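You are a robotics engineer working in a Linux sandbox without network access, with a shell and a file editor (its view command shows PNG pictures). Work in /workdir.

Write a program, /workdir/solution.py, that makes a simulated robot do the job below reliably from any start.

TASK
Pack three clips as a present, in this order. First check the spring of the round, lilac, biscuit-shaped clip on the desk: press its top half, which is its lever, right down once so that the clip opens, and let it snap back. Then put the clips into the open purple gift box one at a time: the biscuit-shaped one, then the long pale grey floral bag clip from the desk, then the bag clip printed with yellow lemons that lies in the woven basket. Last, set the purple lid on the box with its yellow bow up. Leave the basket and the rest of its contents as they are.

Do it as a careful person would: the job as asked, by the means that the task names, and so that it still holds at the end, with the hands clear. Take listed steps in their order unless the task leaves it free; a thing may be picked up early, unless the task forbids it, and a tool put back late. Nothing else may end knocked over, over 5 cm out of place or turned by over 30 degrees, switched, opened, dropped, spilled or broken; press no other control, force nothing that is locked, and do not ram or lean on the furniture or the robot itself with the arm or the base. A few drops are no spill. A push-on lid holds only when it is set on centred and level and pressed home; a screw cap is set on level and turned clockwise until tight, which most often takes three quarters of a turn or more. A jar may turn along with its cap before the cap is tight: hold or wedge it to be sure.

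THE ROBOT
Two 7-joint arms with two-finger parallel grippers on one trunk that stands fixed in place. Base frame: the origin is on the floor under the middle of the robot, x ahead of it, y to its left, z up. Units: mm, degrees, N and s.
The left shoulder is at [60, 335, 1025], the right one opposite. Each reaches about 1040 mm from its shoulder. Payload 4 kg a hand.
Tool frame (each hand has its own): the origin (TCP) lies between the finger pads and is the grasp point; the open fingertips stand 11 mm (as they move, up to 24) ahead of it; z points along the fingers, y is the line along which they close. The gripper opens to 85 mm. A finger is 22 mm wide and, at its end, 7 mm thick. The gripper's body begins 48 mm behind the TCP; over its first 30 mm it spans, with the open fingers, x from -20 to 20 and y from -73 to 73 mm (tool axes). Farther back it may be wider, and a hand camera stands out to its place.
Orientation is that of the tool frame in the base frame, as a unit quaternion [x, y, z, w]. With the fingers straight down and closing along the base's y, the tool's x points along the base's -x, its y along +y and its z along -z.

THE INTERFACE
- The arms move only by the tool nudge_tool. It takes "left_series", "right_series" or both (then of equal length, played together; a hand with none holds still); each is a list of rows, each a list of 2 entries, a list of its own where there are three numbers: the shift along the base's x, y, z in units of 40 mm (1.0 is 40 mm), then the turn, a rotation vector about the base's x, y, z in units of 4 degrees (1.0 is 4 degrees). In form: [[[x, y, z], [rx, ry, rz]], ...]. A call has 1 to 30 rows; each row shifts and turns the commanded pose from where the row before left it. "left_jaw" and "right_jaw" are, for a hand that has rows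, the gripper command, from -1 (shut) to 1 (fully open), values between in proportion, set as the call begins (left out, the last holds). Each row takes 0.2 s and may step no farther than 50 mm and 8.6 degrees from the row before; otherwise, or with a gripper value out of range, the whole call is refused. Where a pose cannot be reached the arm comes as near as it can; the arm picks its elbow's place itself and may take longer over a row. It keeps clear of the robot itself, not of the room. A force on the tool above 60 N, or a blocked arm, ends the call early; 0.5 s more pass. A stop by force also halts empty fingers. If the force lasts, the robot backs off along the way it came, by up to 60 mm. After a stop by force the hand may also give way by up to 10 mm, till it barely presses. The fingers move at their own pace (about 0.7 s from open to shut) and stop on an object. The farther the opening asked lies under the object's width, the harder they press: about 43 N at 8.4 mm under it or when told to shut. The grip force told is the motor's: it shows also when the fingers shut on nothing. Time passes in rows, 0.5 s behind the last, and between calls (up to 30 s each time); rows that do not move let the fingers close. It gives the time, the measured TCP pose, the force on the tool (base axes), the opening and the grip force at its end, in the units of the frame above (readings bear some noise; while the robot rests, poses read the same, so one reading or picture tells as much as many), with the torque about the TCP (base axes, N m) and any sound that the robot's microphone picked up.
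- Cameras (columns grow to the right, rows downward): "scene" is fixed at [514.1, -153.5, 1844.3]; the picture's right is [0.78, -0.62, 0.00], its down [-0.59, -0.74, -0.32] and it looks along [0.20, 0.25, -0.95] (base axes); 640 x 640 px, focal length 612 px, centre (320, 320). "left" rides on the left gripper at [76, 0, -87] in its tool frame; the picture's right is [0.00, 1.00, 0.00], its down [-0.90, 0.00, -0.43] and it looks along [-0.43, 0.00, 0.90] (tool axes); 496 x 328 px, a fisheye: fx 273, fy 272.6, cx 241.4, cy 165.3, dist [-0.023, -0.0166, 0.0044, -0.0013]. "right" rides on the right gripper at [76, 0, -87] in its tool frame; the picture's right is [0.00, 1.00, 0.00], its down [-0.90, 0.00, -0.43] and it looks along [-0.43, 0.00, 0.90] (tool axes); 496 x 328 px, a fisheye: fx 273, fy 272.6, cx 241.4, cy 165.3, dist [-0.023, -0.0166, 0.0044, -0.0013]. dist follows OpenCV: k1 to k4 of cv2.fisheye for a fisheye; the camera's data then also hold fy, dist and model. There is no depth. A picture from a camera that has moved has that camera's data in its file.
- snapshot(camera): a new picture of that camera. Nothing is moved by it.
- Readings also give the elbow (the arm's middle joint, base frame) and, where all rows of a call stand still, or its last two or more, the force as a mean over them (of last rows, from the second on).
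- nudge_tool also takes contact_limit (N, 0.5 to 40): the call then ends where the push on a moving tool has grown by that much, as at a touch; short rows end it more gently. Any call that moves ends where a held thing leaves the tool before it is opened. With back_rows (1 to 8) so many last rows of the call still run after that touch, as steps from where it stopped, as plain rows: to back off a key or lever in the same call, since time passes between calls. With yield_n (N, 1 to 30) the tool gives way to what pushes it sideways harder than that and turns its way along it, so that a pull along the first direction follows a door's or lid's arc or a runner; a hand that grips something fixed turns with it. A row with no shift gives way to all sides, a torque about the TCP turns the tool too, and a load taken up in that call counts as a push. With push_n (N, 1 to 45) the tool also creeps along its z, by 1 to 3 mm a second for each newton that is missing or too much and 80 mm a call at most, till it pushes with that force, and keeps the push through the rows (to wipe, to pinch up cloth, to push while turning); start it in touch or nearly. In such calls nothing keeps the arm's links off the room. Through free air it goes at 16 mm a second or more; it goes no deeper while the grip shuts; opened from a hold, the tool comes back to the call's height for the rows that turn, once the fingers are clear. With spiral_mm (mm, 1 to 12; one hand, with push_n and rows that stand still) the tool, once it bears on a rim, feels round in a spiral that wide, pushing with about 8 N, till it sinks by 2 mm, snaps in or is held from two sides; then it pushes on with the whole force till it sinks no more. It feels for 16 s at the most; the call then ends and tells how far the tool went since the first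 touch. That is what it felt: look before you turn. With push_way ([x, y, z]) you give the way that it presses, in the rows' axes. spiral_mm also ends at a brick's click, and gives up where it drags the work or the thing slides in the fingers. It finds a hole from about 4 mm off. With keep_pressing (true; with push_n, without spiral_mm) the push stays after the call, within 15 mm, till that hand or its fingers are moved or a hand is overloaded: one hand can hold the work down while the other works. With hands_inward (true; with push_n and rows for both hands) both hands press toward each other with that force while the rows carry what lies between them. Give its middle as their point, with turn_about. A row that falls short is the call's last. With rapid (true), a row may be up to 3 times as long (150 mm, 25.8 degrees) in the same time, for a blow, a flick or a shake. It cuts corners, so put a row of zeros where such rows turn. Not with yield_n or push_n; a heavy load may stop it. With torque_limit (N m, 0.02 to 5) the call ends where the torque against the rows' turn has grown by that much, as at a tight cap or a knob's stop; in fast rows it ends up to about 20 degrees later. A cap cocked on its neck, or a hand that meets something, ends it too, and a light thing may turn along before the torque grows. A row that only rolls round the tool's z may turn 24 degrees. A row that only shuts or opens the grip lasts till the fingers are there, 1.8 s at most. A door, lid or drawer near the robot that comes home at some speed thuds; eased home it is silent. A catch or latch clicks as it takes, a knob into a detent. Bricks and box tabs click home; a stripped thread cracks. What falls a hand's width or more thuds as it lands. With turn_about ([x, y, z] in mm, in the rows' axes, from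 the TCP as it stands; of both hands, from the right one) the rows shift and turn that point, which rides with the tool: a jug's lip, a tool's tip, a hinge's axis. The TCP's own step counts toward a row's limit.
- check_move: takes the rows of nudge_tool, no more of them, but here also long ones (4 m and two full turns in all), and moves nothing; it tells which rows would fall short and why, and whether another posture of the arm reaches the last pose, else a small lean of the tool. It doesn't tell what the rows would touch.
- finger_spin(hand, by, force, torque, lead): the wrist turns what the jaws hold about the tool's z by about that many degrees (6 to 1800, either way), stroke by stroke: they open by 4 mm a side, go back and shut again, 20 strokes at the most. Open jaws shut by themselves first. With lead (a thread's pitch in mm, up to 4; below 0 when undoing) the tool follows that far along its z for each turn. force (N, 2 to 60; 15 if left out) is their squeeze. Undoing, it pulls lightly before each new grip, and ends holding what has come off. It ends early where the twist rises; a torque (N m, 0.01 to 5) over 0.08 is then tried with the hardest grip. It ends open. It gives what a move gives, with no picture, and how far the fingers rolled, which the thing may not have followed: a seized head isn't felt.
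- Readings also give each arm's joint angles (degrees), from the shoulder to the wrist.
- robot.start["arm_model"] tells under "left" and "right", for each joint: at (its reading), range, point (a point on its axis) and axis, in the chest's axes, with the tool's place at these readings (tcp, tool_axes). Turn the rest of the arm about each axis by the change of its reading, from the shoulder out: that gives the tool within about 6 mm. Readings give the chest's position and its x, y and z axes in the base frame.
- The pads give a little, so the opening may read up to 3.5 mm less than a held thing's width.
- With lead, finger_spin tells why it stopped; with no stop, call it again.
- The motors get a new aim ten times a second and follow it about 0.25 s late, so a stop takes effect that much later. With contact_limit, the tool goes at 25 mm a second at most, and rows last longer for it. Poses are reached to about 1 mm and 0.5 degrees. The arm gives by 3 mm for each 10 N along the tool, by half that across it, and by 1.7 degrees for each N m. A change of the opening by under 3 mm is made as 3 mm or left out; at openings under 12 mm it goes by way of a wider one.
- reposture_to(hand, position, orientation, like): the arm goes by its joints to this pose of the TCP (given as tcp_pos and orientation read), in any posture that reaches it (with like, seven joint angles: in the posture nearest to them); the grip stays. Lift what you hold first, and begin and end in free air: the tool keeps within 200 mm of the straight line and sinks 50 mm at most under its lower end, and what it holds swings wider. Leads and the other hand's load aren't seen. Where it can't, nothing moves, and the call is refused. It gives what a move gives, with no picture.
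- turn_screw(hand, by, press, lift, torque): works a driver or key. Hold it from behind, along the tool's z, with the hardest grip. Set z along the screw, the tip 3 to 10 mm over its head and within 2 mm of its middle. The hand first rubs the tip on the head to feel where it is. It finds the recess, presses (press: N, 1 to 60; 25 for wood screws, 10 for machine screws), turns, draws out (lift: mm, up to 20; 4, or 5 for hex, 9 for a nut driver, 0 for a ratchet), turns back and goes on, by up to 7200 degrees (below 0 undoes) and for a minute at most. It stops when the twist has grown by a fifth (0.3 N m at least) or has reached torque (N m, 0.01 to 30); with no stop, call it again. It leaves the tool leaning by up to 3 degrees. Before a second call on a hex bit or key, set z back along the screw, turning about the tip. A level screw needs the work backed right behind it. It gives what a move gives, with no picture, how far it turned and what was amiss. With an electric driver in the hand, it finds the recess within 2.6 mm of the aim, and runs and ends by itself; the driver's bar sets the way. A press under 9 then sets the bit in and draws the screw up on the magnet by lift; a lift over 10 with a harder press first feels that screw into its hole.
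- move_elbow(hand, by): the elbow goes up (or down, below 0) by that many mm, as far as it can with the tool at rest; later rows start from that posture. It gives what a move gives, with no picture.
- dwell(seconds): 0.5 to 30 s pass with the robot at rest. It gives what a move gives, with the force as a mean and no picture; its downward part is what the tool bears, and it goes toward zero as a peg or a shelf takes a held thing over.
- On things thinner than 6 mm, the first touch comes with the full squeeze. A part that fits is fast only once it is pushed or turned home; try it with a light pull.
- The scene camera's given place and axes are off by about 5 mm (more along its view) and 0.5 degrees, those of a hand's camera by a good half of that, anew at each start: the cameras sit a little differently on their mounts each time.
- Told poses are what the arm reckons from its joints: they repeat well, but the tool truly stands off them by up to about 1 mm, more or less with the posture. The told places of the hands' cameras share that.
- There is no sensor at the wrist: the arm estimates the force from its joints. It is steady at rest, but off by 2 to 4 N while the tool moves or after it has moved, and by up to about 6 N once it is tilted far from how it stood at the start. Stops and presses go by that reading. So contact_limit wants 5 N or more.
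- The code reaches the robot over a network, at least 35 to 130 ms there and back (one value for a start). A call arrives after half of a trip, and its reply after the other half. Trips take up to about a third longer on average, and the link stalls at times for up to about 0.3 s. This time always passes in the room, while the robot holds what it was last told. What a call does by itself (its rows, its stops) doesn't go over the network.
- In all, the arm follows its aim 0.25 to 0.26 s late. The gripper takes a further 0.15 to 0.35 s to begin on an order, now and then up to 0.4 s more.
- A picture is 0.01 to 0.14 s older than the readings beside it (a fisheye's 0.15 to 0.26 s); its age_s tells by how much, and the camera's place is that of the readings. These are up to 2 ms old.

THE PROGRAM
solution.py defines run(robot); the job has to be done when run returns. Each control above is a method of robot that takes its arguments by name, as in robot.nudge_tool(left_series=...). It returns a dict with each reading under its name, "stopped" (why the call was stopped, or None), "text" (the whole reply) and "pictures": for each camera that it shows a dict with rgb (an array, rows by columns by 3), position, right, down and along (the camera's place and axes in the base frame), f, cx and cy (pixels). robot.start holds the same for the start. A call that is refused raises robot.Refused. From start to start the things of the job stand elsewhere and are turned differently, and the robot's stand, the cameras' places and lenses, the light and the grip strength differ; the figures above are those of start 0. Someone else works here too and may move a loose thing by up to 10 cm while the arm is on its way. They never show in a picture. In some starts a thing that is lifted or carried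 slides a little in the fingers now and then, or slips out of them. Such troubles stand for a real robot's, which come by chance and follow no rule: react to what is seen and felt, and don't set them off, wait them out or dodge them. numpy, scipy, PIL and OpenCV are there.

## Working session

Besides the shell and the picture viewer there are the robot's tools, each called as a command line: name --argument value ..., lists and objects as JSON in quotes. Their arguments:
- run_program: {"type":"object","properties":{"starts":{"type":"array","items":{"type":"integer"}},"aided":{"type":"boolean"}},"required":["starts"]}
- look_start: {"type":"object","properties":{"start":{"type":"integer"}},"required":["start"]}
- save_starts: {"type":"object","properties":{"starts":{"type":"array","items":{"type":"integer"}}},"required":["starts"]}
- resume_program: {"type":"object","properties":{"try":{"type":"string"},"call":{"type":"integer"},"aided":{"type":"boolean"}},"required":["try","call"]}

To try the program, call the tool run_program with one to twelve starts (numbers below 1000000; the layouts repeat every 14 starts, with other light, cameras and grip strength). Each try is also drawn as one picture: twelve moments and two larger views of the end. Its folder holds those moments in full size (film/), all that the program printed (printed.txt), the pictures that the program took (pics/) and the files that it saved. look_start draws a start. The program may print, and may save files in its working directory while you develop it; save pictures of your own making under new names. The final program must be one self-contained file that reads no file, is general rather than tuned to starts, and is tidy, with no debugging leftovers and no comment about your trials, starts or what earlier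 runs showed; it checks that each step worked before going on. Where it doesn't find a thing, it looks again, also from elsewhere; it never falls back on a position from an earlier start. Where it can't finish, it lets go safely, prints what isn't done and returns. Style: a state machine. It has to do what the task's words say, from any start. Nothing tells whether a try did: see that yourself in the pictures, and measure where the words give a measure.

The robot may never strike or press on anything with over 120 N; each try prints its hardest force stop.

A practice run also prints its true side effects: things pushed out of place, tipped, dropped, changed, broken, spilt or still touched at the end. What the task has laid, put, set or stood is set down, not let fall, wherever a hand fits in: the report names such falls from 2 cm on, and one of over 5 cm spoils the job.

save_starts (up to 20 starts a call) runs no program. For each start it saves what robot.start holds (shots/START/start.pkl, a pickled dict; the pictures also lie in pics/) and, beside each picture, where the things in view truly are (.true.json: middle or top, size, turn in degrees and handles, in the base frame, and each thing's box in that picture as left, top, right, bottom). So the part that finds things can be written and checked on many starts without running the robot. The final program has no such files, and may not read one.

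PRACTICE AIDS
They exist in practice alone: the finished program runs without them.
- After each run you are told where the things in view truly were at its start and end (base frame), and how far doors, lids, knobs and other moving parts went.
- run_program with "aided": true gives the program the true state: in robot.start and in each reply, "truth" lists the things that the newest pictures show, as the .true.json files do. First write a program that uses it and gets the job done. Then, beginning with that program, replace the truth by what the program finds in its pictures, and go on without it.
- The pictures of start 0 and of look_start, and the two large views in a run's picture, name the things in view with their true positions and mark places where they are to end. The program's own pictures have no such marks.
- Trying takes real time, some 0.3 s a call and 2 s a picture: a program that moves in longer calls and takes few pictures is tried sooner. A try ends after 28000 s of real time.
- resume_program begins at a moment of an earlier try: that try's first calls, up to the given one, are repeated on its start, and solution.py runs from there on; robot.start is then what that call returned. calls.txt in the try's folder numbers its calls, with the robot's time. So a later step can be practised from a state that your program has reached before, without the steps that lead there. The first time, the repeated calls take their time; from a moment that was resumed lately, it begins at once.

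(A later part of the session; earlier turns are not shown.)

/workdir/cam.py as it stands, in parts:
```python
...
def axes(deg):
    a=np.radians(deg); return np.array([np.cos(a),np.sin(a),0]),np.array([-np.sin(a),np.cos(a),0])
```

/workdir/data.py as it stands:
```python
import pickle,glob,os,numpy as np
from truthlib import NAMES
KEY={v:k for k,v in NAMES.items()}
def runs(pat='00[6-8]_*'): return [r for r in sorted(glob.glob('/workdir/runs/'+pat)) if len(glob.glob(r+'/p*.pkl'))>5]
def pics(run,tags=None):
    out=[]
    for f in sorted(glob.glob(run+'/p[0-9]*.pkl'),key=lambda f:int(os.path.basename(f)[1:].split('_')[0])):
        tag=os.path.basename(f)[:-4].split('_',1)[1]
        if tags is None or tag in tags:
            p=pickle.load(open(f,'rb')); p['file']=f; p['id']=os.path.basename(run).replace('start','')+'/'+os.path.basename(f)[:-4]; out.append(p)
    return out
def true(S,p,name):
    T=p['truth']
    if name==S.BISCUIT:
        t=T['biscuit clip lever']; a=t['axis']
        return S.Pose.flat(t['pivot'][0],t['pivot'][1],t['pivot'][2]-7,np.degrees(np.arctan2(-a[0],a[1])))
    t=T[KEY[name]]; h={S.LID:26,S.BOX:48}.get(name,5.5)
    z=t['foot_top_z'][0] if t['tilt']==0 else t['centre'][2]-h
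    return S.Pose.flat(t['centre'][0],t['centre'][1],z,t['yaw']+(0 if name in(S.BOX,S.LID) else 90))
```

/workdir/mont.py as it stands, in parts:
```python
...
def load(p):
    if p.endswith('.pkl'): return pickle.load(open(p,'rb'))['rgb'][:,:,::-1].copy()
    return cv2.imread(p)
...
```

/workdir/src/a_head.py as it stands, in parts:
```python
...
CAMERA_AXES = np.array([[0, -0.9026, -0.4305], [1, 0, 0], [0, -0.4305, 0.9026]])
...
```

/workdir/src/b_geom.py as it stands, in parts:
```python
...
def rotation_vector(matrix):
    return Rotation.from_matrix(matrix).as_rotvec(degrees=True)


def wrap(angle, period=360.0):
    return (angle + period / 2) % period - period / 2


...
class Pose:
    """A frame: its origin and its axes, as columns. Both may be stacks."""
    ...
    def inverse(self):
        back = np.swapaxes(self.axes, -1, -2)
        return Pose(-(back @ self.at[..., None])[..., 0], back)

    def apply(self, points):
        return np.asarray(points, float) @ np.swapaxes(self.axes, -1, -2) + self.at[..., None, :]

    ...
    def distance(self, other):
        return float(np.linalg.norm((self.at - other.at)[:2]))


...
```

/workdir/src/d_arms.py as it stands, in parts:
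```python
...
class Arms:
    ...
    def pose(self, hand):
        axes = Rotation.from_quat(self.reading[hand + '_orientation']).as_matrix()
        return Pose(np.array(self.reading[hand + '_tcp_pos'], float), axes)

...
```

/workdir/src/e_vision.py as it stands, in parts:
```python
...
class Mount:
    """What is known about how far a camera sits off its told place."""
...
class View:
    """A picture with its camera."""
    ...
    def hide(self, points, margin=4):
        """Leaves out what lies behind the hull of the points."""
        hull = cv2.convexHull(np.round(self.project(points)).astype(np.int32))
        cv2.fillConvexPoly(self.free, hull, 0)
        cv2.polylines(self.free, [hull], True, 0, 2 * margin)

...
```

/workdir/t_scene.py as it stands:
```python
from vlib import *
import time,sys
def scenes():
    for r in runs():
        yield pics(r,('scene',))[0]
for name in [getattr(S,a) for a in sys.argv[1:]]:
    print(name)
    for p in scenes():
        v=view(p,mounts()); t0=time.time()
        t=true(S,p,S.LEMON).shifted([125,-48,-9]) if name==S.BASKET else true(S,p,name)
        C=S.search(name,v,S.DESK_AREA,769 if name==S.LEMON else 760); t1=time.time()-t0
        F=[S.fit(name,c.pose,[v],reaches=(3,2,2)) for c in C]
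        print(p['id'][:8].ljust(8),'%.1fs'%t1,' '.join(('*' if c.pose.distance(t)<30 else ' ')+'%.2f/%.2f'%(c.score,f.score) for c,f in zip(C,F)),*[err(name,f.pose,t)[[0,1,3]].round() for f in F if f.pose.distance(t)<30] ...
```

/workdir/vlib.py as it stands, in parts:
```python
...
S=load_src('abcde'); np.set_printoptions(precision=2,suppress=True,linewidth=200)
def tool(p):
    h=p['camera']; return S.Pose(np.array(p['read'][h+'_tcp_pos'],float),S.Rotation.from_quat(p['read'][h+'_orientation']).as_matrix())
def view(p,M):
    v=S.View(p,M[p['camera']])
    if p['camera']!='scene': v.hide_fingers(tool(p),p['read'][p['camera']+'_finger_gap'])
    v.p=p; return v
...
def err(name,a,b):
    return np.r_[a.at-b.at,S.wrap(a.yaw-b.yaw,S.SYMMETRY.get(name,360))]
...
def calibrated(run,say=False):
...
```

```bash
cd /workdir; cut -c1-200 runs/008_start10/printed.txt | head -120; python t_scene.py BOX BISCUIT LEMON
```

```text
    5.3 l n24 [399.9, 418.5, 1029.5] h-0 l0 F[1.0, 0.1, 0.9] g85.1/0.0 q[102, -1, 71, 17]  
    5.3 r n24 [401.0, -417.2, 1030.5] h-0 l0 F[-1.3, 1.5, 0.7] g85.1/0.2 q[101, 3, 71, 11]  
    8.2 r n10 [635.9, -101.0, 942.9] h-60 l15 F[-0.6, 0.4, -2.6] g85.1/0.0 q[57, 2, 76, -85]  
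    11.2 r n12 [611.4, -158.7, 903.1] h15 l15 F[-0.2, 1.0, -1.0] g85.1/0.0 q[89, 8, 42, -9]  
    14.2 r n12 [661.8, -195.9, 942.7] h90 l15 F[-0.7, -0.3, -0.9] g85.1/0.0 q[58, 11, 75, 74]  
    17.4 r n13 [399.8, -418.6, 1030.8] h0 l0 F[1.6, 0.5, -1.3] g85.1/0.2 q[102, 2, 71, 13]  
    21.2 l n15 [690.5, -101.0, 944.9] h-106 l18 F[0.4, -0.6, -1.0] g85.1/0.0 q[21, 2, 82, 74]  
    23.8 l n10 [624.3, -108.6, 903.1] h-45 l15 F[1.0, 1.5, 0.3] g85.1/0.0 q[53, -2, 60, 8]  
    26.8 l n12 [638.9, -179.7, 938.0] h32 l24 F[0.4, 1.6, 0.5] g85.1/0.1 q[24, -2, 78, -77]  
    28.8 l n7 [671.0, 38.7, 907.0] h30 l15 F[0.7, 1.9, -0.5] g85.1/0.0 q[53, -3, 68, -57]  
    34.6 l n26 [687.0, 40.5, 894.2] h-150 l22 F[0.0, 0.0, 0.2] g85.1/0.0 q[56, 33, 65, 102]  
    38.6 l n17 [734.1, -7.9, 899.6] h-46 l13 F[1.3, 0.3, 1.0] g85.1/0.1 q[21, 9, 82, 15]  
    41.2 l n10 [780.7, 100.3, 899.6] h1 l13 F[0.1, -0.6, -0.7] g85.1/0.0 q[21, -4, 82, -16]  
    45.2 l n17 [712.1, 100.9, 894.6] h105 l23 F[0.6, 0.1, -0.2] g85.1/0.1 q[56, -26, 64, -105]  
PRESS left [732.5  68.2 793.7] tail 13.339248903363405
    47.1 l n5 [732.5, 67.5, 914.6] h103 l4 F[-0.7, 0.0, -0.1] g0.0/35.3 q[18, -14, 92, -122]  
    52.2 l n4 [732.7, 67.9, 807.8] h104 l0 F[0.0, -0.8, 0.7] g0.0/34.5 q[19, -14, 87, -122] CL 
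    53.2 l n2 [732.7, 69.0, 807.0] h103 l0 F[0.3, -0.5, -1.1] g0.0/35.0 q[17, -14, 88, -122]  
    54.1 l n2 [732.1, 67.8, 809.0] h104 l0 F[0.7, -0.6, -1.5] g0.0/34.6 q[17, -14, 88, -122]  
    55.1 l n2 [732.3, 68.4, 807.6] h103 l0 F[0.6, -1.0, -1.0] g0.0/34.9 q[17, -14, 88, -122]  
    56.3 l n3 [733.4, 68.2, 794.1] h103 l0 F[0.8, 0.1, 4.9] g0.0/35.3 q[19, -14, 86, -122]  
  z over end 0.4 13.9
    57.4 l n3 [733.7, 68.2, 793.7] h103 l0 F[0.8, 0.5, 6.9] g0.0/34.5 q[19, -14, 86, -122]  ['heard: thud']
  z over end -0.0 16.0
    58.4 l n2 [732.7, 68.6, 828.2] h103 l0 F[-0.5, -1.0, 0.9] g0.0/34.9 q[14, -14, 91, -122]  
    59.6 l n3 [732.9, 68.0, 915.8] h103 l4 F[0.5, 1.0, -0.1] g0.0/35.0 q[18, -13, 92, -122]  
    61.8 l n8 [688.0, 20.4, 895.5] h60 l15 F[1.3, 0.8, 0.0] g84.8/0.1 q[23, -1, 91, -89]  
PICK biscuit clip right [706.3  62.2 787. ] rel 0 lean [ -0. -25.   0.] gap 54 cost 0.5
    67.3 l n14 [399.8, 418.8, 1030.9] h-0 l0 F[1.0, 0.1, 0.1] g84.8/0.0 q[102, 0, 71, 15]  
    70.8 r n14 [705.4, 62.5, 915.2] h13 l25 F[0.4, 1.3, 0.7] g54.4/0.1 q[54, 24, 53, -33]  
    75.5 r n4 [706.5, 61.7, 816.8] h13 l25 F[0.2, 0.6, 0.8] g54.4/0.0 q[60, 26, 40, -37] CL 
    77.5 r n2 [706.7, 62.1, 787.0] h13 l25 F[-0.4, 0.0, -1.4] g54.4/0.0 q[61, 26, 37, -38] CL 
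  left 0.0
    79.8 r n6 [706.5, 62.3, 786.7] h13 l25 F[-0.1, 0.0, -0.5] g40.8/38.3 q[61, 28, 38, -40]  
  in hand shut biscuit clip [-3.8  0.7 23.3] yaw -0.5 tilt 0 z [760.0, 768.0] False
    80.8 r n2 [706.7, 62.0, 812.8] h13 l25 F[0.5, -0.3, 0.1] g40.8/39.1 q[60, 27, 40, -38]  
    82.1 r n4 [706.3, 62.0, 915.0] h13 l25 F[-1.4, 0.2, -0.4] g41.3/38.2 q[54, 24, 52, -34]  
  in hand lifted biscuit clip [-57.7   1.1 139.7] yaw -0.5 tilt 0 z [760.0, 768.0] False
  planned [-2.6  0.  24.1] yaw 0.0 tilt 0.2
    84.3 r n7 [673.1, -129.1, 925.2] h52 l18 F[0.1, -0.4, -0.7] g41.3/39.2 q[70, 20, 55, 24]  
  in hand overbox biscuit clip [117.9 -86.4 207.6] yaw -0.4 tilt 0 z [760.0, 768.0] False
STOW [ 673.2 -129.4  795.7] clip [ 675.9 -125.9  768. ] 52 tilt 7 cost 19.3
    90.2 r n4 [672.9, -130.0, 795.2] h52 l18 F[-0.5, -0.1, 0.7] g41.3/38.9 q[78, 24, 38, 22] CL 
  left -0.5
  in hand inbox biscuit clip [158.1 -88.1  84.1] yaw -0.7 tilt 0 z [760.0, 768.0] False
    92.4 r n6 [672.9, -130.0, 795.3] h52 l18 F[-0.5, -0.2, 0.8] g50.9/0.0 q[78, 24, 38, 22]  
  in hand let go biscuit clip [158.1 -88.1  84.2] yaw -0.7 tilt 0 z [760.0, 768.0] False
    93.4 r n2 [673.0, -129.7, 820.4] h52 l18 F[0.7, 0.5, -0.4] g50.9/0.0 q[77, 23, 41, 22]  
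    94.7 r n4 [673.2, -129.2, 915.1] h52 l18 F[-0.5, -0.7, -0.8] g50.9/0.1 q[71, 19, 53, 24]  
    96.0 r n3 [624.7, -181.8, 935.8] h45 l15 F[0.6, 0.4, -1.0] g85.1/0.0 q[82, 18, 53, 19]  
  packed [ 676. -127.  764.] 51.0724564072077 0 box [ 661. -145.  760.]
    97.9 r n6 [767.4, -211.7, 896.2] h45 l15 F[0.6, 1.2, -0.2] g85.1/0.0 q[46, 20, 68, 29]  
PICK grey floral clip right [ 814.5 -170.8  787.5] rel 11 lean [ -0. -20.   0.] gap 45.65 cost 2.6
    101.4 r n4 [814.7, -170.2, 915.6] h41 l20 F[0.1, -0.7, 0.3] g45.1/0.0 q[32, 19, 70, 26]  
    106.1 r n4 [813.3, -171.1, 816.8] h41 l20 F[1.4, 0.3, -0.6] g45.1/0.1 q[42, 22, 57, 25] CL 
    107.1 r n2 [815.3, -170.6, 817.6] h41 l20 F[-0.6, -1.4, -0.4] g45.1/0.0 q[42, 22, 57, 24]  
    108.1 r n2 [814.2, -171.2, 817.2] h41 l20 F[1.0, -0.7, -0.4] g45.1/0.0 q[42, 22, 57, 24]  
    110.0 r n2 [814.6, -170.9, 787.8] h41 l20 F[-0.8, -0.6, -0.3] g45.1/0.2 q[43, 22, 54, 25] CL 
  left 0.3
    112.4 r n6 [814.6, -170.9, 788.2] h41 l20 F[-0.2, 0.0, -0.1] g33.9/30.7 q[43, 22, 54, 25]  
  in hand shut grey floral clip [-18.8  -1.   16.8] yaw -5.1 tilt 0 z [760.0, 772.0] True
    113.3 r n2 [814.8, -170.0, 812.6] h41 l20 F[1.0, 0.4, -1.3] g33.9/30.4 q[42, 22, 56, 25]  
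    114.6 r n4 [814.7, -170.6, 914.9] h41 l20 F[-0.2, -0.2, -1.1] g33.9/29.9 q[33, 20, 70, 26]  
  in hand lifted grey floral clip [-18.7  -1.6  17.5] yaw -5.1 tilt 0 z [887.0, 898.0] True
  planned [-18.8  -3.6  16.5] yaw -11.0 tilt 0.2
    118.6 r n16 [636.1, -143.5, 925.6] h149 l20 F[1.5, -1.5, -1.2] g33.9/30.1 q[15, 25, 116, 127]  
  in hand overbox grey floral clip [-18.6  -2.3  16.9] yaw -3.8 tilt 8 z [895.0, 913.0] True
STOW [ 635.6 -143.8  795. ] clip [ 642.3 -156.2  768.3] 139 tilt 8 cost 22.9
    124.6 r n4 [635.2, -143.9, 794.6] h148 l21 F[0.4, 0.0, -1.5] g33.9/29.7 q[30, 27, 98, 124] CL 
  left -0.4
  in hand inbox grey floral clip [-18.6  -1.8  16.7] yaw -4.4 tilt 8 z [764.0, 781.0] True
    126.8 r n6 [635.3, -143.7, 794.7] h148 l22 F[-0.6, -0.4, -0.6] g42.9/0.1 q[29, 27, 99, 124]  
  in hand let go grey floral clip [-20.1  -1.3  20.5] yaw -4.3 tilt 0 z [764.0, 775.0] True
    127.7 r n2 [636.1, -143.7, 819.5] h148 l22 F[0.0, -0.1, -1.9] g42.9/0.0 q[27, 27, 102, 124]  
    129.1 r n4 [635.6, -144.3, 915.9] h148 l20 F[-0.4, -1.2, -0.7] g42.9/0.0 q[18, 26, 113, 125]  
    130.8 r n6 [686.5, -189.1, 935.8] h120 l15 F[-1.0, -0.6, 0.1] g84.8/0.1 q[33, 22, 95, 102]  
  packed [ 643. -154.  764.] 144.0 0 box [ 661. -145.  760.]
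    134.8 r n17 [399.9, -419.5, 1030.0] h-0 l0 F[0.7, -1.3, -0.8] g84.8/0.1 q[101, 3, 71, 11]  
    138.3 l n13 [863.6, 247.8, 959.2] h0 l22 F[0.0, 0.9, -0.8] g84.8/0.0 q[20, 3, 74, -7]  
    139.7 l n4 [828.5, 283.8, 906.4] h0 l15 F[0.1, 0.7, -0.2] g84.8/0.1 q[29, 2, 73, -4]  
PICK lemon clip left [889.5 286.3 801.1] rel -25 lean [ 12.4 -24.6   0. ] gap 47.3 cost 19.0
    141.7 l n4 [890.1, 285.9, 914.3] h-4 l27 F[0.1, 1.2, -1.1] g46.7/0.0 q[19, 9, 69, -6]  
    145.8 l n3 [889.2, 286.7, 830.8] h-4 l28 F[1.4, 1.2, 1.4] g46.7/0.0 q[32, 10, 55, -9] CL 
    147.8 l n2 [889.8, 286.0, 801.5] h-4 l28 F[0.6, 1.2, 0.9] g46.7/0.0 q[33, 10, 52, -10] CL 
  left 0.4
    150.4 l n6 [889.8, 286.2, 802.3] h-4 l28 F[1.1, 1.6, 2.8] g35.5/35.7 q[33, 10, 52, -10]  
  in hand shut lemon clip [-23.    6.1  18.6] yaw 15.7 tilt 0 z [769.0, 780.0] True
    151.5 l n2 [889.4, 286.1, 825.4] h-4 l27 F[1.9, 1.1, 0.1] g35.5/35.9 q[31, 10, 56, -9]  
    152.7 l n3 [889.1, 285.9, 915.5] h-4 l27 F[1.2, 1.4, -0.3] g35.5/35.5 q[20, 9, 68, -6]  
  in hand lifted lemon clip [-22.8   5.7  18. ] yaw 15.9 tilt 1 z [883.0, 895.0] True
  planned [-20.3   6.2  19.1] yaw 15.7 tilt 0.2
    157.1 l n17 [664.9, -168.3, 924.4] h-121 l23 F[0.8, -1.1, -0.9] g35.5/35.0 q[19, 4, 78, 85]  
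  in hand overbox lemon clip [-23.3   5.8  18.4] yaw 16.6 tilt 7 z [888.0, 909.0] True
STOW [ 665.3 -168.5  809.9] clip [ 671.4 -155.7  779.2] -104 tilt 7 cost 25.3
    162.5 l n4 [665.6, -168.5, 810.0] h-121 l21 F[1.0, -0.9, 0.2] g35.5/36.2 q[27, 4, 67, 87] CL 
  left 0.1
  in hand inbox lemon clip [-22.8   5.9  18.3] yaw 17.0 tilt 8 z [774.0, 796.0] True
    164.7 l n6 [665.7, -168.5, 810.1] h-121 l21 F[1.0, -0.9, 0.4] g45.1/0.1 q[27, 4, 67, 87]  
  in hand let go lemon clip [-20.4  -6.8  29.5] yaw 15.0 tilt 16 z [762.0, 793.0] True
    165.8 l n2 [665.8, -168.7, 835.2] h-121 l21 F[1.2, -0.1, -0.2] g45.1/0.0 q[25, 4, 70, 87]  
    166.9 l n3 [666.0, -168.7, 914.5] h-121 l22 F[0.1, -1.0, -0.3] g45.1/0.1 q[17, 4, 80, 86]  
    168.5 l n5 [661.1, -94.1, 936.5] h-90 l15 F[0.4, -0.5, 0.5] g85.1/0.1 q[22, 2, 86, 57]  
  packed [ 683. -166.  762.] -105.99999999999997 16 box [ 661. -145.  760.]
    172.2 l n14 [399.5, 418.8, 1029.6] h0 l0 F[0.8, -0.8, -0.1] g85.1/0.1 q[102, -1, 71, 16]  
    174.7 r n9 [611.3, -157.8, 922.4] h15 l15 F[-0.8, 0.4, -1.1] g84.8/0.1 q[87, 18, 47, -17]  
    177.1 r n9 [586.3, -476.3, 926.5] h15 l15 F[0.1, 0.4, -1.4] g84.8/0.1 q[91, 11, 46, 24]  
PICK lid right [ 635.  -462.   816.9] rel 5 lean [0. 0. 0.] gap 44 cost 0.0
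    179.1 r n7 [634.1, -461.8, 915.1] h54 l0 F[-0.3, -0.3, -0.7] g44.0/0.1 q[65, 24, 74, 52]  
    182.6 r n3 [634.8, -461.5, 847.1] h54 l0 F[-0.3, -0.4, -0.5] g44.0/0.0 q[70, 27, 65, 49] CL 
    184.6 r n2 [635.8, -461.9, 816.6] h54 l0 F[0.7, -0.2, -0.6] g44.0/0.1 q[70, 28, 62, 49] CL 
  left -0.3
    187.0 r n6 [635.7, -461.9, 816.7] h54 l0 F[0.7, -0.4, -0.4] g17.6/31.4 q[70, 28, 62, 49]  
  in hand shut lid [-0.4 -0.3 30.7] yaw -6.0 tilt 0 z [760.0, 812.0] True
    187.9 r n2 [634.6, -461.9, 842.1] h54 l0 F[0.1, -1.1, -0.6] g17.6/32.0 q[70, 27, 64, 50]  
    189.3 r n4 [634.8, -461.8, 935.6] h54 l0 F[0.3, 0.1, -1.3] g17.3/31.5 q[62, 24, 77, 53]  
  in hand lifted lid [-0.1  0.3 30.6] yaw -5.0 tilt 0 z [878.0, 932.0] True
  planned [ 0.   0.  30.9] yaw -5.0 tilt 0.2
    191.5 r n8 [703.0, -340.6, 973.9] h12 l0 F[-0.6, -0.6, -1.4] g17.3/31.1 q[38, 17, 91, 6]  
  in hand side lid [ 0.   0.3 30.9] yaw -5.2 tilt 0 z [917.0, 970.0] True
    194.2 r n10 [618.6, 50.7, 975.1] h12 l0 F[-0.5, -0.9, -0.9] g17.3/31.2 q[20, 17, 99, -26]  
gift box
006_0/p0 0.2s *0.68/0.82  0.44/0.51  0.37/0.44  0.36/0.44  0.34/0.45 [-2. 13.  1.] [1045. -144.]
007_1/p0 0.2s *0.50/0.66  0.41/0.34  0.33/0.40  0.31/0.36  0.30/0.43 [-2.  2. -1.] [ 970. -162.]
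007_11/p 0.2s *0.61/0.67  0.34/0.32  0.29/0.35  0.29/0.31  0.28/0.26 [ -9. -15.  -1.] [898. 249.]
007_8/p0 0.2s  0.40/0.46 *0.36/0.54  0.35/0.43  0.34/0.43  0.34/0.39 [-12.   6.  -0.] [ 994. -515.]
008_10/p 0.2s  0.39/0.35  0.38/0.47  0.35/0.41  0.34/0.43 *0.34/0.48 [ 5. -3.  1.] [1058. -508.]
008_12/p 0.2s *0.48/0.62  0.36/0.76  0.36/0.46  0.35/0.42  0.33/0.60 [5. 1. 0.] [874. 555.]
008_13/p 0.2s *0.44/0.64  0.37/0.41  0.37/0.62  0.36/0.54  0.33/0.40 [ 9. -2. -0.] [869. 188.]
008_2/p0 0.1s *0.56/0.71  0.44/0.43  0.37/0.41  0.36/0.45  0.32/0.36 [-0.  5.  0.] [1060. -164.]
008_28/p 0.1s *0.70/0.79  0.40/0.40  0.37/0.39  0.36/0.41  0.36/0.44 [ 4. -3.  0.] [1045. -171.]
008_29/p 0.1s  0.37/0.41 *0.36/0.59  0.35/0.44  0.32/0.36  0.31/0.39 [-2. -1. -1.] [876. 153.]
008_3/p0 0.2s *0.45/0.60  0.32/0.34  0.32/0.32  0.31/0.39  0.29/0.33 [ -2. -12.   0.] [880.  45.]
008_4/p0 0.2s *0.46/0.62  0.41/0.44  0.34/0.43  0.32/0.36  0.32/0.68 [-5. -1. -0.] [838. 502.]
008_5/p0 0.2s *0.51/0.72  0.40/0.44  0.38/0.44  0.37/0.44  0.35/0.38 [ 6.  7. -0.] [1016. -223.]
008_6/p0 0.2s *0.48/0.64  0.35/0.39  0.35/0.43  0.34/0.36  0.33/0.80 [-2.  8.  0.] [ 488. -242.]
008_7/p0 0.1s *0.43/0.63  0.35/0.34  0.34/0.38  0.33/0.35  0.33/0.38 [ 9.  7. -0.] [808. 286.]
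008_9/p0 0.1s *0.42/0.65  0.36/0.38  0.35/0.38  0.34/0.38  0.33/0.55 [ 3. -1.  1.] [1027. -263.]
biscuit clip
006_0/p0 0.1s *0.81/0.94  0.58/0.75  0.50/0.58  0.48/0.57  0.46/0.66 [ -1.  14. 156.] [975. 402.]
007_1/p0 0.1s *0.79/0.96  0.53/0.58  0.51/0.45  0.48/0.55  0.45/0.58 [ -2.   2. -39.] [872. 385.]
007_11/p 0.1s *0.79/0.96  0.57/0.50  0.52/0.61  0.52/0.57  0.46/0.52 [-10. -16. 166.] [970. 262.]
007_8/p0 0.1s *0.74/0.95  0.61/0.85  0.56/0.77  0.55/0.71  0.49/0.52 [-15.   9.  99.] [939. -42.]
008_10/p 0.1s *0.76/0.98  0.56/0.73  0.55/0.78  0.51/0.86  0.50/0.77 [  4.  -0. -13.] [ 822. -170.]
008_12/p 0.1s *0.79/0.97  0.57/0.72  0.48/0.59  0.46/0.62  0.45/0.55 [  4.   3. 142.] [974. 335.]
008_13/p 0.1s *0.78/0.95  0.60/0.72  0.51/0.61  0.49/0.55  0.47/0.55 [ 10.  -1. 104.] [882. 279.]
008_2/p0 0.1s *0.79/0.97  0.58/0.72  0.53/0.64  0.49/0.59  0.47/0.59 [  -0.    5. -177.] [973. 385.]
008_28/p 0.1s *0.79/0.94  0.58/0.78  0.55/0.60  0.53/0.61  0.46/0.52 [  7.   0. 156.] [988. 387.]
008_29/p 0.1s *0.80/0.98  0.57/0.60  0.56/0.66  0.50/0.61  0.47/0.55 [ -2.  -1. -39.] [ 781. -106.]
008_3/p0 0.1s *0.75/0.88  0.53/0.54  0.51/0.58  0.47/0.61  0.46/0.47 [  -4.  -13. -118.] [865. 268.]
008_4/p0 0.1s *0.78/0.96  0.58/0.69  0.48/0.64  0.47/0.53  0.46/0.61 [ -7.  -2. -45.] [913. 334.]
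008_5/p0 0.1s *0.81/0.98  0.61/0.73  0.52/0.61  0.51/0.60  0.47/0.53 [ 4. 11. 46.] [930. 349.]
008_6/p0 0.1s *0.77/0.96  0.57/0.67  0.52/0.64  0.50/0.74  0.47/0.67 [ -2.  10. -39.] [968. 343.]
008_7/p0 0.1s *0.78/0.95  0.60/0.67  0.49/0.58  0.49/0.54  0.48/0.54 [   9.    5. -103.] [876. 387.]
008_9/p0 0.1s *0.76/0.95  0.57/0.66  0.51/0.57  0.51/0.65  0.46/0.62 [ -0.   0. 131.] [919. 287.]
lemon clip
006_0/p0 5.0s *0.31/0.53  0.25/0.38  0.24/0.28  0.23/0.35  0.23/0.34 [ 0. 17.  2.] [1010.  466.]
007_1/p0 5.0s *0.42/0.63  0.23/0.31  0.22/0.35  0.21/0.31  0.21/0.29 [1. 5. 0.] [906. 272.]
007_11/p 5.0s  0.40/0.57  0.24/0.36  0.22/0.30  0.22/0.28  0.20/0.29 [822. 267.]
007_8/p0 5.3s *0.26/0.43  0.25/0.40  0.23/0.36  0.22/0.37  0.22/0.32 [-13.  13.   2.] [944. 421.]
008_10/p 5.3s *0.28/0.47  0.25/0.44  0.25/0.35  0.23/0.37  0.23/0.42 [7. 1. 1.] [1018.  402.]
008_12/p 5.3s *0.33/0.52  0.23/0.33  0.23/0.38  0.23/0.35  0.23/0.33 [3. 2. 2.] [1025.  204.]
008_13/p 5.4s *0.37/0.59  0.25/0.32  0.25/0.37  0.24/0.35  0.23/0.32 [11. -2. -0.] [ 743. -218.]
008_2/p0 5.4s *0.37/0.55  0.23/0.36  0.23/0.34  0.23/0.37  0.22/0.34 [ 1.  5. -0.] [1014.  454.]
008_28/p 5.4s *0.27/0.45  0.24/0.33  0.24/0.35  0.24/0.36  0.23/0.33 [11.  0.  1.] [ 893. -154.]
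008_29/p 5.3s *0.35/0.58  0.25/0.38  0.23/0.31  0.23/0.32  0.22/0.33 [ 2.  0. -0.] [915. 449.]
008_3/p0 5.4s *0.38/0.55  0.22/0.29  0.22/0.31  0.22/0.31  0.22/0.25 [ -4. -13.   1.] [815. 171.]
008_4/p0 5.2s *0.34/0.53  0.25/0.35  0.24/0.34  0.23/0.34  0.23/0.31 [-6. -1.  1.] [949. 405.]
008_5/p0 5.2s *0.35/0.57  0.26/0.37  0.23/0.32  0.23/0.34  0.23/0.33 [ 6. 14.  1.] [966. 415.]
008_6/p0 5.3s *0.33/0.49  0.23/0.32  0.23/0.33  0.22/0.30  0.22/0.33 [-0. 10.  2.] [1006.  417.]
008_7/p0 5.2s *0.38/0.59  0.23/0.32  0.23/0.32  0.23/0.34  0.23/0.40 [7. 5. 1.] [865. 362.]
008_9/p0 5.6s *0.38/0.57  0.24/0.33  0.24/0.31  0.23/0.38  0.22/0.34 [-1.  5.  2.] [ 834. -215.]
```

```bash
cd /workdir; cat > t_mount.py <<'E'
from vlib import *
for r in runs():
    for h in S.HANDS:
        Q=[tool(p).inverse()@S.View(p,S.Mount()).told for p in pics(r) if p['camera']==h]
        A=np.array([np.r_[q.at,S.rotation_vector(q.axes@S.CAMERA_AXES.T)] for q in Q])
        print(r[-7:],h[0],np.median(A,0),np.percentile(np.abs(A-np.median(A,0)),90,axis=0))
E
python t_mount.py | head -12; python t_held.py | cut -c1-230 | head -40; ls runs/008_start10; ls runs/008_start10/pics | head -5; cat runs/008_start10/pics/$(ls runs/008_start10/pics | grep json | sed -n 5p) | head -c 900
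```

```text
_start0 l [ 76.51  -0.13 -86.7    0.04   0.05  -0.06] [0.5  0.37 0.48 0.13 0.13 0.06]
_start0 r [ 76.37  -0.1  -86.46  -0.01   0.09  -0.07] [0.32 0.4  0.33 0.11 0.09 0.07]
_start1 l [ 76.4   -0.19 -86.9   -0.     0.01   0.02] [0.54 0.59 0.36 0.11 0.11 0.06]
_start1 r [ 76.48   0.07 -86.52   0.03   0.07   0.03] [0.35 0.32 0.24 0.08 0.08 0.08]
start11 l [ 76.23  -0.37 -87.03  -0.04   0.03   0.08] [0.73 0.63 0.44 0.08 0.1  0.06]
start11 r [ 76.37  -0.16 -86.41  -0.03  -0.     0.08] [0.31 0.28 0.33 0.08 0.11 0.1 ]
_start8 l [ 76.38  -0.28 -87.05   0.03   0.02  -0.02] [0.81 0.5  0.35 0.08 0.08 0.07]
_start8 r [ 76.54  -0.17 -86.4    0.01   0.02  -0.02] [0.36 0.76 0.29 0.08 0.1  0.08]
start10 l [ 76.56  -0.02 -86.97  -0.02  -0.05  -0.02] [0.73 0.63 0.41 0.17 0.14 0.08]
start10 r [ 76.83   0.16 -86.29   0.01  -0.08  -0.01] [0.3  0.3  0.29 0.09 0.12 0.07]
start12 l [ 76.41  -0.27 -86.95  -0.    -0.01   0.05] [0.71 0.4  0.32 0.08 0.11 0.07]
start12 r [ 76.5   -0.02 -86.4    0.05   0.02   0.06] [0.28 0.33 0.29 0.1  0.09 0.08]
rt1 bisc  | held 0.85/0.62 e[-1 -1  4] y0 t1/0 | rbox 0.49/0.66 e[ 1 -2  1] y-0 t0/0 BOX 0.56/0.66 [ 1 -1 -0] | nbox 0.40/0.66 e[-2 -2  1] y-0 t1/0 BOX 0.85/0.48 [ 2 -1 -1]
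rt1 grey  | held 0.57/0.70 e[ 7 -3 -0] y-16 t9/2 | rbox 0.43/0.70 e[ 1 -4 -1] y-10 t2/7 BOX 0.69/0.38 [ 1 -1 -0] | nbox 0.53/0.84 e[ 1 -0  0] y-2 t9/7 BOX 0.87/0.50 [ 0 -0 -0]
rt1 lemo  | held 0.69/0.74 e[ 2 -1  4] y-0 t3/2 | rbox 0.62/0.77 e[ 1 -1  2] y-0 t1/0 BOX 0.79/0.66 [ 1 -0 -0] | nbox 0.62/0.77 e[ 1 -1  2] y0 t0/1 BOX 0.86/0.49 [ 0 -1 -1]
t11 bisc  | held 0.88/0.62 e[-3  0  5] y1 t8/4 | rbox 0.60/0.62 e[-0  0  3] y0 t6/8 BOX 0.63/0.65 [-1  1 -1] | nbox 0.54/0.62 e[-1  0  2] y0 t6/8 BOX 0.88/0.50 [-1 -1 -1]
t11 grey  | held 0.56/0.77 e[-1  0  4] y-0 t5/4 | rbox 0.45/0.78 e[-1  0  2] y-1 t8/8 BOX 0.71/0.49 [-0  1 -1] | nbox 0.52/0.78 e[1 1 2] y-1 t10/8 BOX 0.79/0.46 [ 0  0 -1]
t11 lemo  | held 0.70/0.77 e[ 0 -0  3] y1 t4/3 | rbox 0.54/0.76 e[-1  1  1] y-0 t2/2 BOX 0.67/0.56 [-1  1 -0] | nbox 0.34/0.71 e[-4  0  0] y3 t1/7 BOX 0.85/0.52 [-1  2 -1]
rt8 bisc  | held 0.54/0.66 e[ 1 -0  3] y-0 t1/0 | rbox 0.51/0.66 e[1 0 2] y0 t0/0 BOX 0.80/0.65 [1 0 0] | nbox 0.78/0.64 e[0 1 2] y0 t0/0 BOX 0.83/0.48 [0 1 0]
rt8 grey  | held 0.67/0.85 e[ 1 -1  2] y1 t6/1 | rbox 0.52/0.83 e[2 1 4] y-3 t16/14 BOX 0.69/0.39 [ 1  0 -0] | nbox 0.44/0.83 e[2 1 3] y-1 t9/14 BOX 0.88/0.50 [ 1 -0  0]
rt8 lemo  | held 0.72/0.79 e[1 1 3] y0 t4/3 | rbox 0.53/0.82 e[0 0 0] y-0 t3/2 BOX 0.85/0.55 [1 0 0] | nbox 0.55/0.82 e[ 1 -0  1] y-0 t2/1 BOX 0.89/0.51 [ 1 -0  0]
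t10 bisc  | held 0.49/0.66 e[  1   1 130] y1 t0/0 | rbox 0.38/0.66 e[ -37 -189  139] y0 t7/0 BOX 0.73/0.62 [0 0 0] | nbox 0.53/0.68 e[ -37 -190    8] y1 t7/0 BOX 0.84/0.48 [1 1 0]
t10 grey  | held 0.49/0.62 e[-1  3  2] y-10 t1/0 | rbox 0.30/0.60 e[-4 -3  2] y-14 t12/8 BOX 0.74/0.52 [-1  0  0] | nbox 0.50/0.74 e[-0 -0 -1] y3 t9/8 BOX 0.92/0.47 [-0  1  0]
t10 lemo  | held 0.69/0.75 e[ 0 -0  2] y0 t2/1 | rbox 0.55/0.77 e[0 0 1] y1 t7/7 BOX 0.67/0.52 [1 0 0] | nbox 0.58/0.77 e[-0 -0  1] y-0 t7/8 BOX 0.88/0.47 [0 0 0]
t12 bisc  | held 0.67/0.68 e[  0  -0 129] y-0 t3/0 | rbox 0.68/0.66 e[-155  -50  136] y-0 t10/0 BOX 0.77/0.66 [-0  0 -0] | nbox 0.12/0.51 e[-158  -51  114] y-1 t9/0 BOX 0.85/0.53 [-1  0 -0]
t12 grey  | held 0.49/0.78 e[-1  2  4] y0 t3/0 | rbox 0.24/0.79 e[-0  1  3] y6 t18/17 BOX 0.65/0.61 [-1  2 -0] | nbox 0.35/0.79 e[-0  1 -0] y5 t18/17 BOX 0.75/0.37 [-1  1 -0]
t12 lemo  | held 0.73/0.75 e[ 1 -1  3] y1 t2/1 | rbox 0.59/0.76 e[-2  1  2] y-0 t6/8 BOX 0.83/0.53 [-1  1 -0] | nbox 0.56/0.76 e[-1  1  1] y0 t7/8 BOX 0.91/0.50 [-1  1 -0]
t13 bisc  | held 0.58/0.66 e[ 0 -2  3] y0 t0/0
rt2 bisc  | held 0.46/0.64 e[-0 -0  3] y0 t1/1 | rbox 0.46/0.68 e[-1  1 -2] y0 t1/0 BOX 0.72/0.69 [-0  0  0] | nbox 0.49/0.72 e[-0  4 -5] y0 t3/1 BOX 0.91/0.35 [-0 -0  0]
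rt2 grey  | held 0.63/0.84 e[-1  0  2] y-0 t3/3 | rbox 0.49/0.83 e[-0 -1  1] y3 t9/14 BOX 0.65/0.60 [-0 -0  0] | nbox 0.49/0.83 e[-0 -3  0] y0 t28/14 BOX 0.76/0.51 [-0  0  0]
rt2 lemo  | held 0.70/0.74 e[0 1 3] y0 t5/4 | rbox 0.59/0.77 e[-0  1  2] y0 t1/1 BOX 0.82/0.54 [0 1 0] | nbox 0.62/0.73 e[1 0 3] y-0 t2/1 BOX 0.92/0.52 [0 0 0]
t28 bisc  | held 0.89/0.66 e[-0 -1  1] y-0 t0/0 | rbox 0.64/0.68 e[ 0 -0  1] y-0 t7/7 BOX 0.75/0.62 [ 0  0 -0] | nbox 0.56/0.68 e[1 0 1] y-0 t6/7 BOX 0.91/0.44 [ 0 -0 -0]
t28 grey  | held 0.45/0.79 e[-1  1  1] y1 t4/2 | rbox 0.52/0.83 e[-2  1 -3] y6 t19/16 BOX 0.62/0.62 [-1  1  0] | nbox 0.49/0.80 e[-0  1  1] y1 t20/16 BOX 0.78/0.35 [-1 -0  1]
t28 lemo  | held 0.71/0.77 e[0 0 3] y0 t2/0 | rbox 0.58/0.77 e[-1 -1  2] y1 t10/11 BOX 0.73/0.48 [ 0  0 -0] | nbox 0.56/0.77 e[-0 -0  2] y1 t10/11 BOX 0.91/0.40 [-0 -0 -0]
t29 bisc  | held 0.90/0.62 e[-1 -1  4] y0 t1/1 | rbox 0.37/0.66 e[0 0 2] y-0 t0/0 BOX 0.83/0.68 [-0 -1 -0] | nbox 0.66/0.68 e[ 2  1 -1] y-0 t3/0 BOX 0.85/0.45 [-1 -0 -0]
t29 grey  | held 0.61/0.70 e[ 6 -2 -1] y-17 t9/2 | rbox 0.44/0.69 e[-1  3  3] y-8 t8/7 BOX 0.85/0.40 [ 0 -1 -0] | nbox 0.45/0.83 e[ 1  1 -0] y3 t2/8 BOX 0.91/0.50 [-0 -0 -0]
t29 lemo  | held 0.71/0.71 e[ 1 -0  3] y0 t2/2 | rbox 0.61/0.72 e[ 0 -0  2] y0 t1/0 BOX 0.82/0.66 [ 0 -1 -0] | nbox 0.61/0.73 e[-1 -1  1] y-0 t1/1 BOX 0.84/0.49 [-0 -1 -0]
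rt3 bisc  | held 0.50/0.62 e[-1  0  3] y0 t2/1 | rbox 0.40/0.66 e[-2  1  2] y0 t1/0 BOX 0.77/0.68 [-2  1 -0] | nbox 0.51/0.64 e[-2  1  2] y0 t2/0 BOX 0.61/0.30 [-0  1 -0]
rt3 grey  | held 0.62/0.79 e[0 1 5] y0 t4/2 | rbox 0.48/0.70 e[-2  3  4] y-8 t1/1 BOX 0.80/0.33 [-0  1 -0] | nbox 0.45/0.84 e[-0  1  0] y2 t0/0 BOX 0.79/0.50 [-0  1 -0]
rt3 lemo  | held 0.69/0.77 e[1 1 2] y-0 t4/2 | rbox 0.61/0.77 e[-1  1  1] y3 t17/16 BOX 0.85/0.56 [ 0  1 -0] | nbox 0.63/0.76 e[-1  1  1] y3 t17/16 BOX 0.90/0.42 [-0  1 -0]
rt4 bisc  | held 0.86/0.64 e[-1 -1  4] y0 t2/0 | rbox 0.42/0.66 e[1 2 1] y-0 t0/0 BOX 0.80/0.65 [ 1  2 -0] | nbox 0.42/0.66 e[-0  2  2] y-0 t0/0 BOX 0.87/0.44 [-0  1 -0]
rt4 grey  | held 0.39/0.77 e[-0  1  2] y1 t3/0 | rbox 0.31/0.81 e[-3  0  1] y3 t14/16 BOX 0.86/0.68 [ 0  0 -0] | nbox 0.52/0.78 e[ 1 -0  3] y2 t15/16 BOX 0.85/0.31 [-0  0 -0]
rt4 lemo  | held 0.67/0.80 e[1 2 3] y0 t2/1 | rbox 0.59/0.80 e[-0  2  1] y1 t10/10 BOX 0.83/0.52 [-0  2 -0] | nbox 0.52/0.77 e[-0  2  0] y1 t10/10 BOX 0.93/0.52 [-0  2 -0]
rt5 bisc  | held 0.58/0.64 e[ 2 -1  3] y-0 t1/1 | rbox 0.44/0.64 e[ 1 -1  2] y0 t0/0 BOX 0.78/0.69 [ 1 -1 -0] | nbox 0.62/0.64 e[ 2 -1  3] y-0 t1/0 BOX 0.90/0.41 [ 1 -1 -0]
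rt5 grey  | held 0.57/0.78 e[ 1 -0  2] y-1 t1/0 | rbox 0.47/0.78 e[ 1 -1  2] y-1 t7/8 BOX 0.80/0.48 [ 1 -0 -0] | nbox 0.49/0.78 e[2 0 1] y1 t9/8 BOX 0.82/0.44 [ 1 -0 -0]
rt5 lemo  | held 0.71/0.76 e[1 0 3] y1 t2/1 | rbox 0.58/0.77 e[ 0 -1  1] y0 t9/9 BOX 0.80/0.56 [ 0 -1 -0] | nbox 0.54/0.77 e[ 0 -1  2] y-0 t8/9 BOX 0.86/0.39 [-0 -1 -0]
rt6 bisc  | held 0.53/0.66 e[  2   1 130] y-0 t0/0 | rbox 0.56/0.66 e[  33 -239  136] y0 t7/0 BOX 0.65/0.65 [ 0 -0 -0] | nbox 0.68/0.66 e[  32 -240    8] y0 t7/0 BOX 0.89/0.49 [ 0  0 -0]
rt6 grey  | held 0.69/0.88 e[1 1 2] y-0 t8/3 | rbox 0.56/0.84 e[-0 -2  3] y3 t15/14 BOX 0.67/0.39 [-1 -1 -0] | nbox 0.63/0.85 e[ 1 -2  1] y1 t13/13 BOX 0.84/0.51 [ 0 -0 -0]
rt6 lemo  | held 0.72/0.76 e[ 1 -0  2] y1 t1/1 | rbox 0.61/0.76 e[-0 -1  1] y1 t9/9 BOX 0.79/0.47 [-0  0  0] | nbox 0.64/0.76 e[ 0 -0  0] y1 t10/10 BOX 0.94/0.46 [-0 -0 -0]
rt7 bisc  | held 0.88/0.66 e[-1  0  1] y-0 t0/0 | rbox 0.56/0.68 e[ 0 -1  2] y0 t7/7 BOX 0.74/0.65 [-0 -1  0] | nbox 0.61/0.66 e[ 1 -2  2] y0 t7/7 BOX 0.86/0.50 [-0 -2  0]
rt7 grey  | held 0.76/0.78 e[1 1 2] y0 t1/0 | rbox 0.60/0.78 e[-1 -0  3] y-2 t11/11 BOX 0.76/0.55 [-1  1 -0] | nbox 0.67/0.78 e[-0  0  3] y-3 t11/10 BOX 0.91/0.48 [-1  0 -0]
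rt7 lemo  | held 0.69/0.85 e[1 0 3] y1 t4/3 | rbox 0.49/0.85 e[0 0 1] y-0 t10/11 BOX 0.71/0.58 [-1 -1  0] | nbox 0.47/0.85 e[-0  0  1] y-1 t10/11 BOX 0.83/0.47 [-1 -1  0]
calls.txt
film
film.png
p01_scene.pkl
p02_box.pkl
p03_box.pkl
p04_box.pkl
p05_box.pkl
p06_box.pkl
p07_box.pkl
p08_biscuit.pkl
p09_biscuitside.pkl
p10_biscuitside.pkl
p11_biscuitside.pkl
p12_biscuitside.pkl
p13_presshover.pkl
p14_pressready.pkl
p15_pressed.pkl
p16_released.pkl
p17_scene.pkl
p18_biscuit.pkl
p19_biscuithover.pkl
p20_biscuitnear.pkl
p21_biscuitdown.pkl
p22_biscuitheld.pkl
p23_biscuitoverbox.pkl
p24_biscuitinbox.pkl
p25_biscuitpacked.pkl
p26_scene.pkl
p27_grey.pkl
p28_greyhover.pkl
p29_greynear.pkl
p30_greydown.pkl
p31_greyheld.pkl
p32_greyoverbox.pkl
p33_greyinbox.pkl
p34_greypacked.pkl
p35_scene.pkl
p36_basket.pkl
p37_lemon.pkl
p38_lemonhover.pkl
p39_lemonnear.pkl
p40_lemondown.pkl
p41_lemonheld.pkl
p42_lemonoverbox.pkl
p43_lemoninbox.pkl
p44_lemonpacked.pkl
p45_box.pkl
p46_scene.pkl
p47_lid.pkl
p48_lidhover.pkl
p49_lidnear.pkl
p50_liddown.pkl
p51_lidheld.pkl
p52_boxside.pkl
p53_boxside.pkl
p54_lidover.pkl
p55_lidon.pkl
p56_lidup.pkl
p57_lidover.pkl
p58_lidon.pkl
p59_capped.pkl
p60_end.pkl
pics
printed.txt
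solution.py
000_left.json
000_left.png
000_right.json
000_right.png
000_scene.json
{"position": [662.1, -146.3, 1045.9], "right": [-0.8663, -0.4996, 0.0019], "down": [-0.4907, 0.8516, 0.1845], "along": [-0.0938, 0.1588, -0.9828], "f": 273.0, "cx": 241.4, "cy": 165.3, "fy": 272.6, "dist": [-0.023, -0.0166, 0.0044, -0.0013], "model": "fisheye", "age_s": 0.209}
```

```bash
cd /workdir; cat > t_moved.py <<'E'
from vlib import *
for r in runs():
    P=pics(r)
    for name in S.CLIPS+(S.BOX,S.LID):
        last=None
        for k,p in enumerate(P):
            t=true(S,p,name)
            if last is not None and t.distance(last)>6 and abs(t.at[2]-last.at[2])<2 and t.at[2]<772 and not p['tag'].endswith(('packed','inbox')):
                print(r[-7:],name,P[k-1]['tag'],'->',p['tag'],k,last.at[:2],(t.at-last.at)[:2],'yaw',round(S.wrap(t.yaw-last.yaw)))
            last=t
E
python t_moved.py
```

```text
start11 lemon clip scene -> box 1 [830. 333.] [  0. -50.] yaw 0
_start8 biscuit clip biscuithover -> biscuitnear 19 [556. 116.] [-64.  48.] yaw 6
start28 biscuit clip presshover -> pressready 13 [608. 131.] [-57. -55.] yaw 1
_start3 gift box box -> box 2 [574. -87.] [33. 51.] yaw -1
_start3 gift box box -> box 3 [607. -36.] [20. 32.] yaw 1
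_start7 grey floral clip greyhover -> greynear 28 [ 684. -137.] [-73. -67.] yaw 9
```

```bash
cd /workdir; cat > t_misc.py <<'E'
from vlib import *
import pickle
for s in (0,3,7,12):
    st=pickle.load(open(f'shots/{s}/start.pkl','rb'))
    for h in S.HANDS:
        t=S.Pose(np.array(st[h+'_tcp_pos']),S.Rotation.from_quat(st[h+'_orientation']).as_matrix())
        q=t.inverse()@S.View(st['pictures'][h],S.Mount()).told; print(s,h,q.at,S.rotation_vector(q.axes@S.CAMERA_AXES.T),st['pictures'][h]['f'],st['pictures'][h].get('model'))
for r in runs():
    P=pics(r); M=calibrated(r)
    if not any(p['tag']=='lidover' for p in P): continue
    k=[i for i,p in enumerate(P) if p['tag']=='lidover'][0]
    over=P[k]; tb=true(S,over,S.BOX)
    pb=[p for p in P[:k] if p['tag']=='box'][-1]
    bv=S.fit(S.BOX,true(S,pb,S.BOX),[view(pb,M)])
    near=[p for p in P[:k] if p['tag']=='lidnear'][-1]; down=[p for p in P[:k] if p['tag']=='liddown'][-1]
    lid=S.fit(S.LID,true(S,near,S.LID),[view(near,M)]).pose
    held=tool(down).inverse()@lid
    V=[]
    for p in P[k-2:k]:
        v=view(p,M); v.hide((tool(p)@held).apply([(x,y,z) for x in(-70,70) for y in np.linspace(-70,70,9) for z in (0,30)]+[(y,x,z) for x in(-70,70) for y in np.linspace(-70,70,9) for z in (0,30)])); V.append(v)
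    j=S.fit(S.BOX,bv.pose,V)
    f=S.fit(S.LID,tool(over)@held,[view(over,M)],freedom=(6,6,4,5,5,6),reaches=(20,14,9,6,4,3,2,2)); t=over['truth']['box lid']
    e=np.r_[f.pose.apply([0,0,26])[0]-t['centre'],S.wrap(f.pose.yaw-t['yaw'],90)]
    print(r[-7:],'top',err(S.BOX,bv.pose,tb)[[0,1,3]].round(1),'joint',err(S.BOX,j.pose,tb)[[0,1,3]].round(1),'%.2f/%.2f'%(j.score,j.seen),'lid',e[[0,1,3]].round(1),'relT',(e-err(S.BOX,bv.pose,tb))[[0,1,3]].round(1),'relJ',(e-err(S.BOX,j.pose,tb))[[0,1,3]].round(1))
E
python t_misc.py
```

```text
0 left [ 76.    0.1 -87. ] [ 0.01 -0.1  -0.06] 273.0 fisheye
0 right [ 76.1    0.07 -86.5 ] [ 0.03 -0.12 -0.11] 273.0 fisheye
3 left [ 76.67   0.45 -86.85] [-0.12 -0.03  0.06] 273.0 fisheye
3 right [ 76.7    0.18 -86.6 ] [-0.16  0.02  0.06] 273.0 fisheye
7 left [ 76.8  -0.2 -86.7] [ 0.05  0.01 -0.08] 273.0 fisheye
7 right [ 76.1  -0.1 -86.6] [-0.02  0.07 -0.05] 273.0 fisheye
12 left [ 75.77   0.15 -87.15] [-0.11 -0.06  0.07] 273.0 fisheye
12 right [ 76.3    0.35 -86.3 ] [-0.08 -0.03  0.09] 273.0 fisheye
_start0 top [-0.1  1.3  0.2] joint [0.6 1.7 0.4] 0.73/0.60 lid [-0.1  1.4  0.1] relT [-0.1  0.1 -0.1] relJ [-0.8 -0.3 -0.4]
_start1 top [ 1.5  0.8 -0.5] joint [ 1.   2.4 -0.7] 0.52/0.86 lid [ 1.   0.4 -0.1] relT [-0.5 -0.4  0.4] relJ [-0.  -2.   0.6]
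start11 top [-0.7  0.  -0.5] joint [-0.4  0.9 -0.6] 0.54/1.00 lid [-1.   1.7 -0.2] relT [-0.3  1.6  0.3] relJ [-0.6  0.8  0.4]
_start8 top [-0.2 -0.4  0.3] joint [ 0.5 -0.4  0.2] 0.49/0.90 lid [-0.   0.2  0.2] relT [ 0.2  0.6 -0.1] relJ [-0.5  0.6  0. ]
start10 top [-0.3  0.5  0.1] joint [ 0.2 -0.6  0.4] 0.65/1.00 lid [-0.4  0.7 -0.4] relT [-0.1  0.2 -0.5] relJ [-0.6  1.3 -0.8]
start12 top [-0.1  1.1 -0.4] joint [ 0.1  1.7 -0.3] 0.67/1.00 lid [-0.5  2.1  0.2] relT [-0.4  1.   0.6] relJ [-0.6  0.4  0.4]
_start2 top [-1.  -1.1  0.1] joint [-0.5  0.2  0.4] 0.64/1.00 lid [0.2 0.5 0.1] relT [1.2 1.6 0. ] relJ [ 0.7  0.3 -0.2]
start28 top [-0.5  0.1  0.5] joint [ 0.2 -0.6  0.4] 0.71/0.97 lid [-0.5  0.8  0.6] relT [0.  0.7 0.2] relJ [-0.6  1.4  0.2]
start29 top [-0.2 -1.5 -0.7] joint [ 0.7 -1.5 -0.6] 0.53/1.00 lid [-0.1  0.1 -0.7] relT [0.1 1.6 0.1] relJ [-0.8  1.7 -0. ]
_start3 top [-1.5 -0.1 -0.2] joint [-0.9  0.1 -0.2] 0.72/0.85 lid [-1.8 -0.1  0.7] relT [-0.3 -0.   0.9] relJ [-0.9 -0.2  0.9]
_start4 top [-0.   0.1 -0.2] joint [ 0.8  0.7 -0. ] 0.70/0.76 lid [-0.7  0.5  0. ] relT [-0.7  0.4  0.2] relJ [-1.4 -0.3  0. ]
_start5 top [ 2.  -0.5 -0.2] joint [ 2.  -0.8 -0.3] 0.65/0.96 lid [ 1.2 -0.   0.1] relT [-0.8  0.4  0.4] relJ [-0.8  0.7  0.5]
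_start6 top [ 0.6 -0.1 -0.6] joint [ 0.8 -0.7 -0.4] 0.80/0.95 lid [ 0.   0.6 -0.2] relT [-0.6  0.8  0.4] relJ [-0.8  1.3  0.2]
_start7 top [-1.1 -0.2 -0.2] joint [-0.1 -1.6 -0.3] 0.58/1.00 lid [-1.   1.5 -0.7] relT [ 0.1  1.7 -0.5] relJ [-0.9  3.  -0.4]
```

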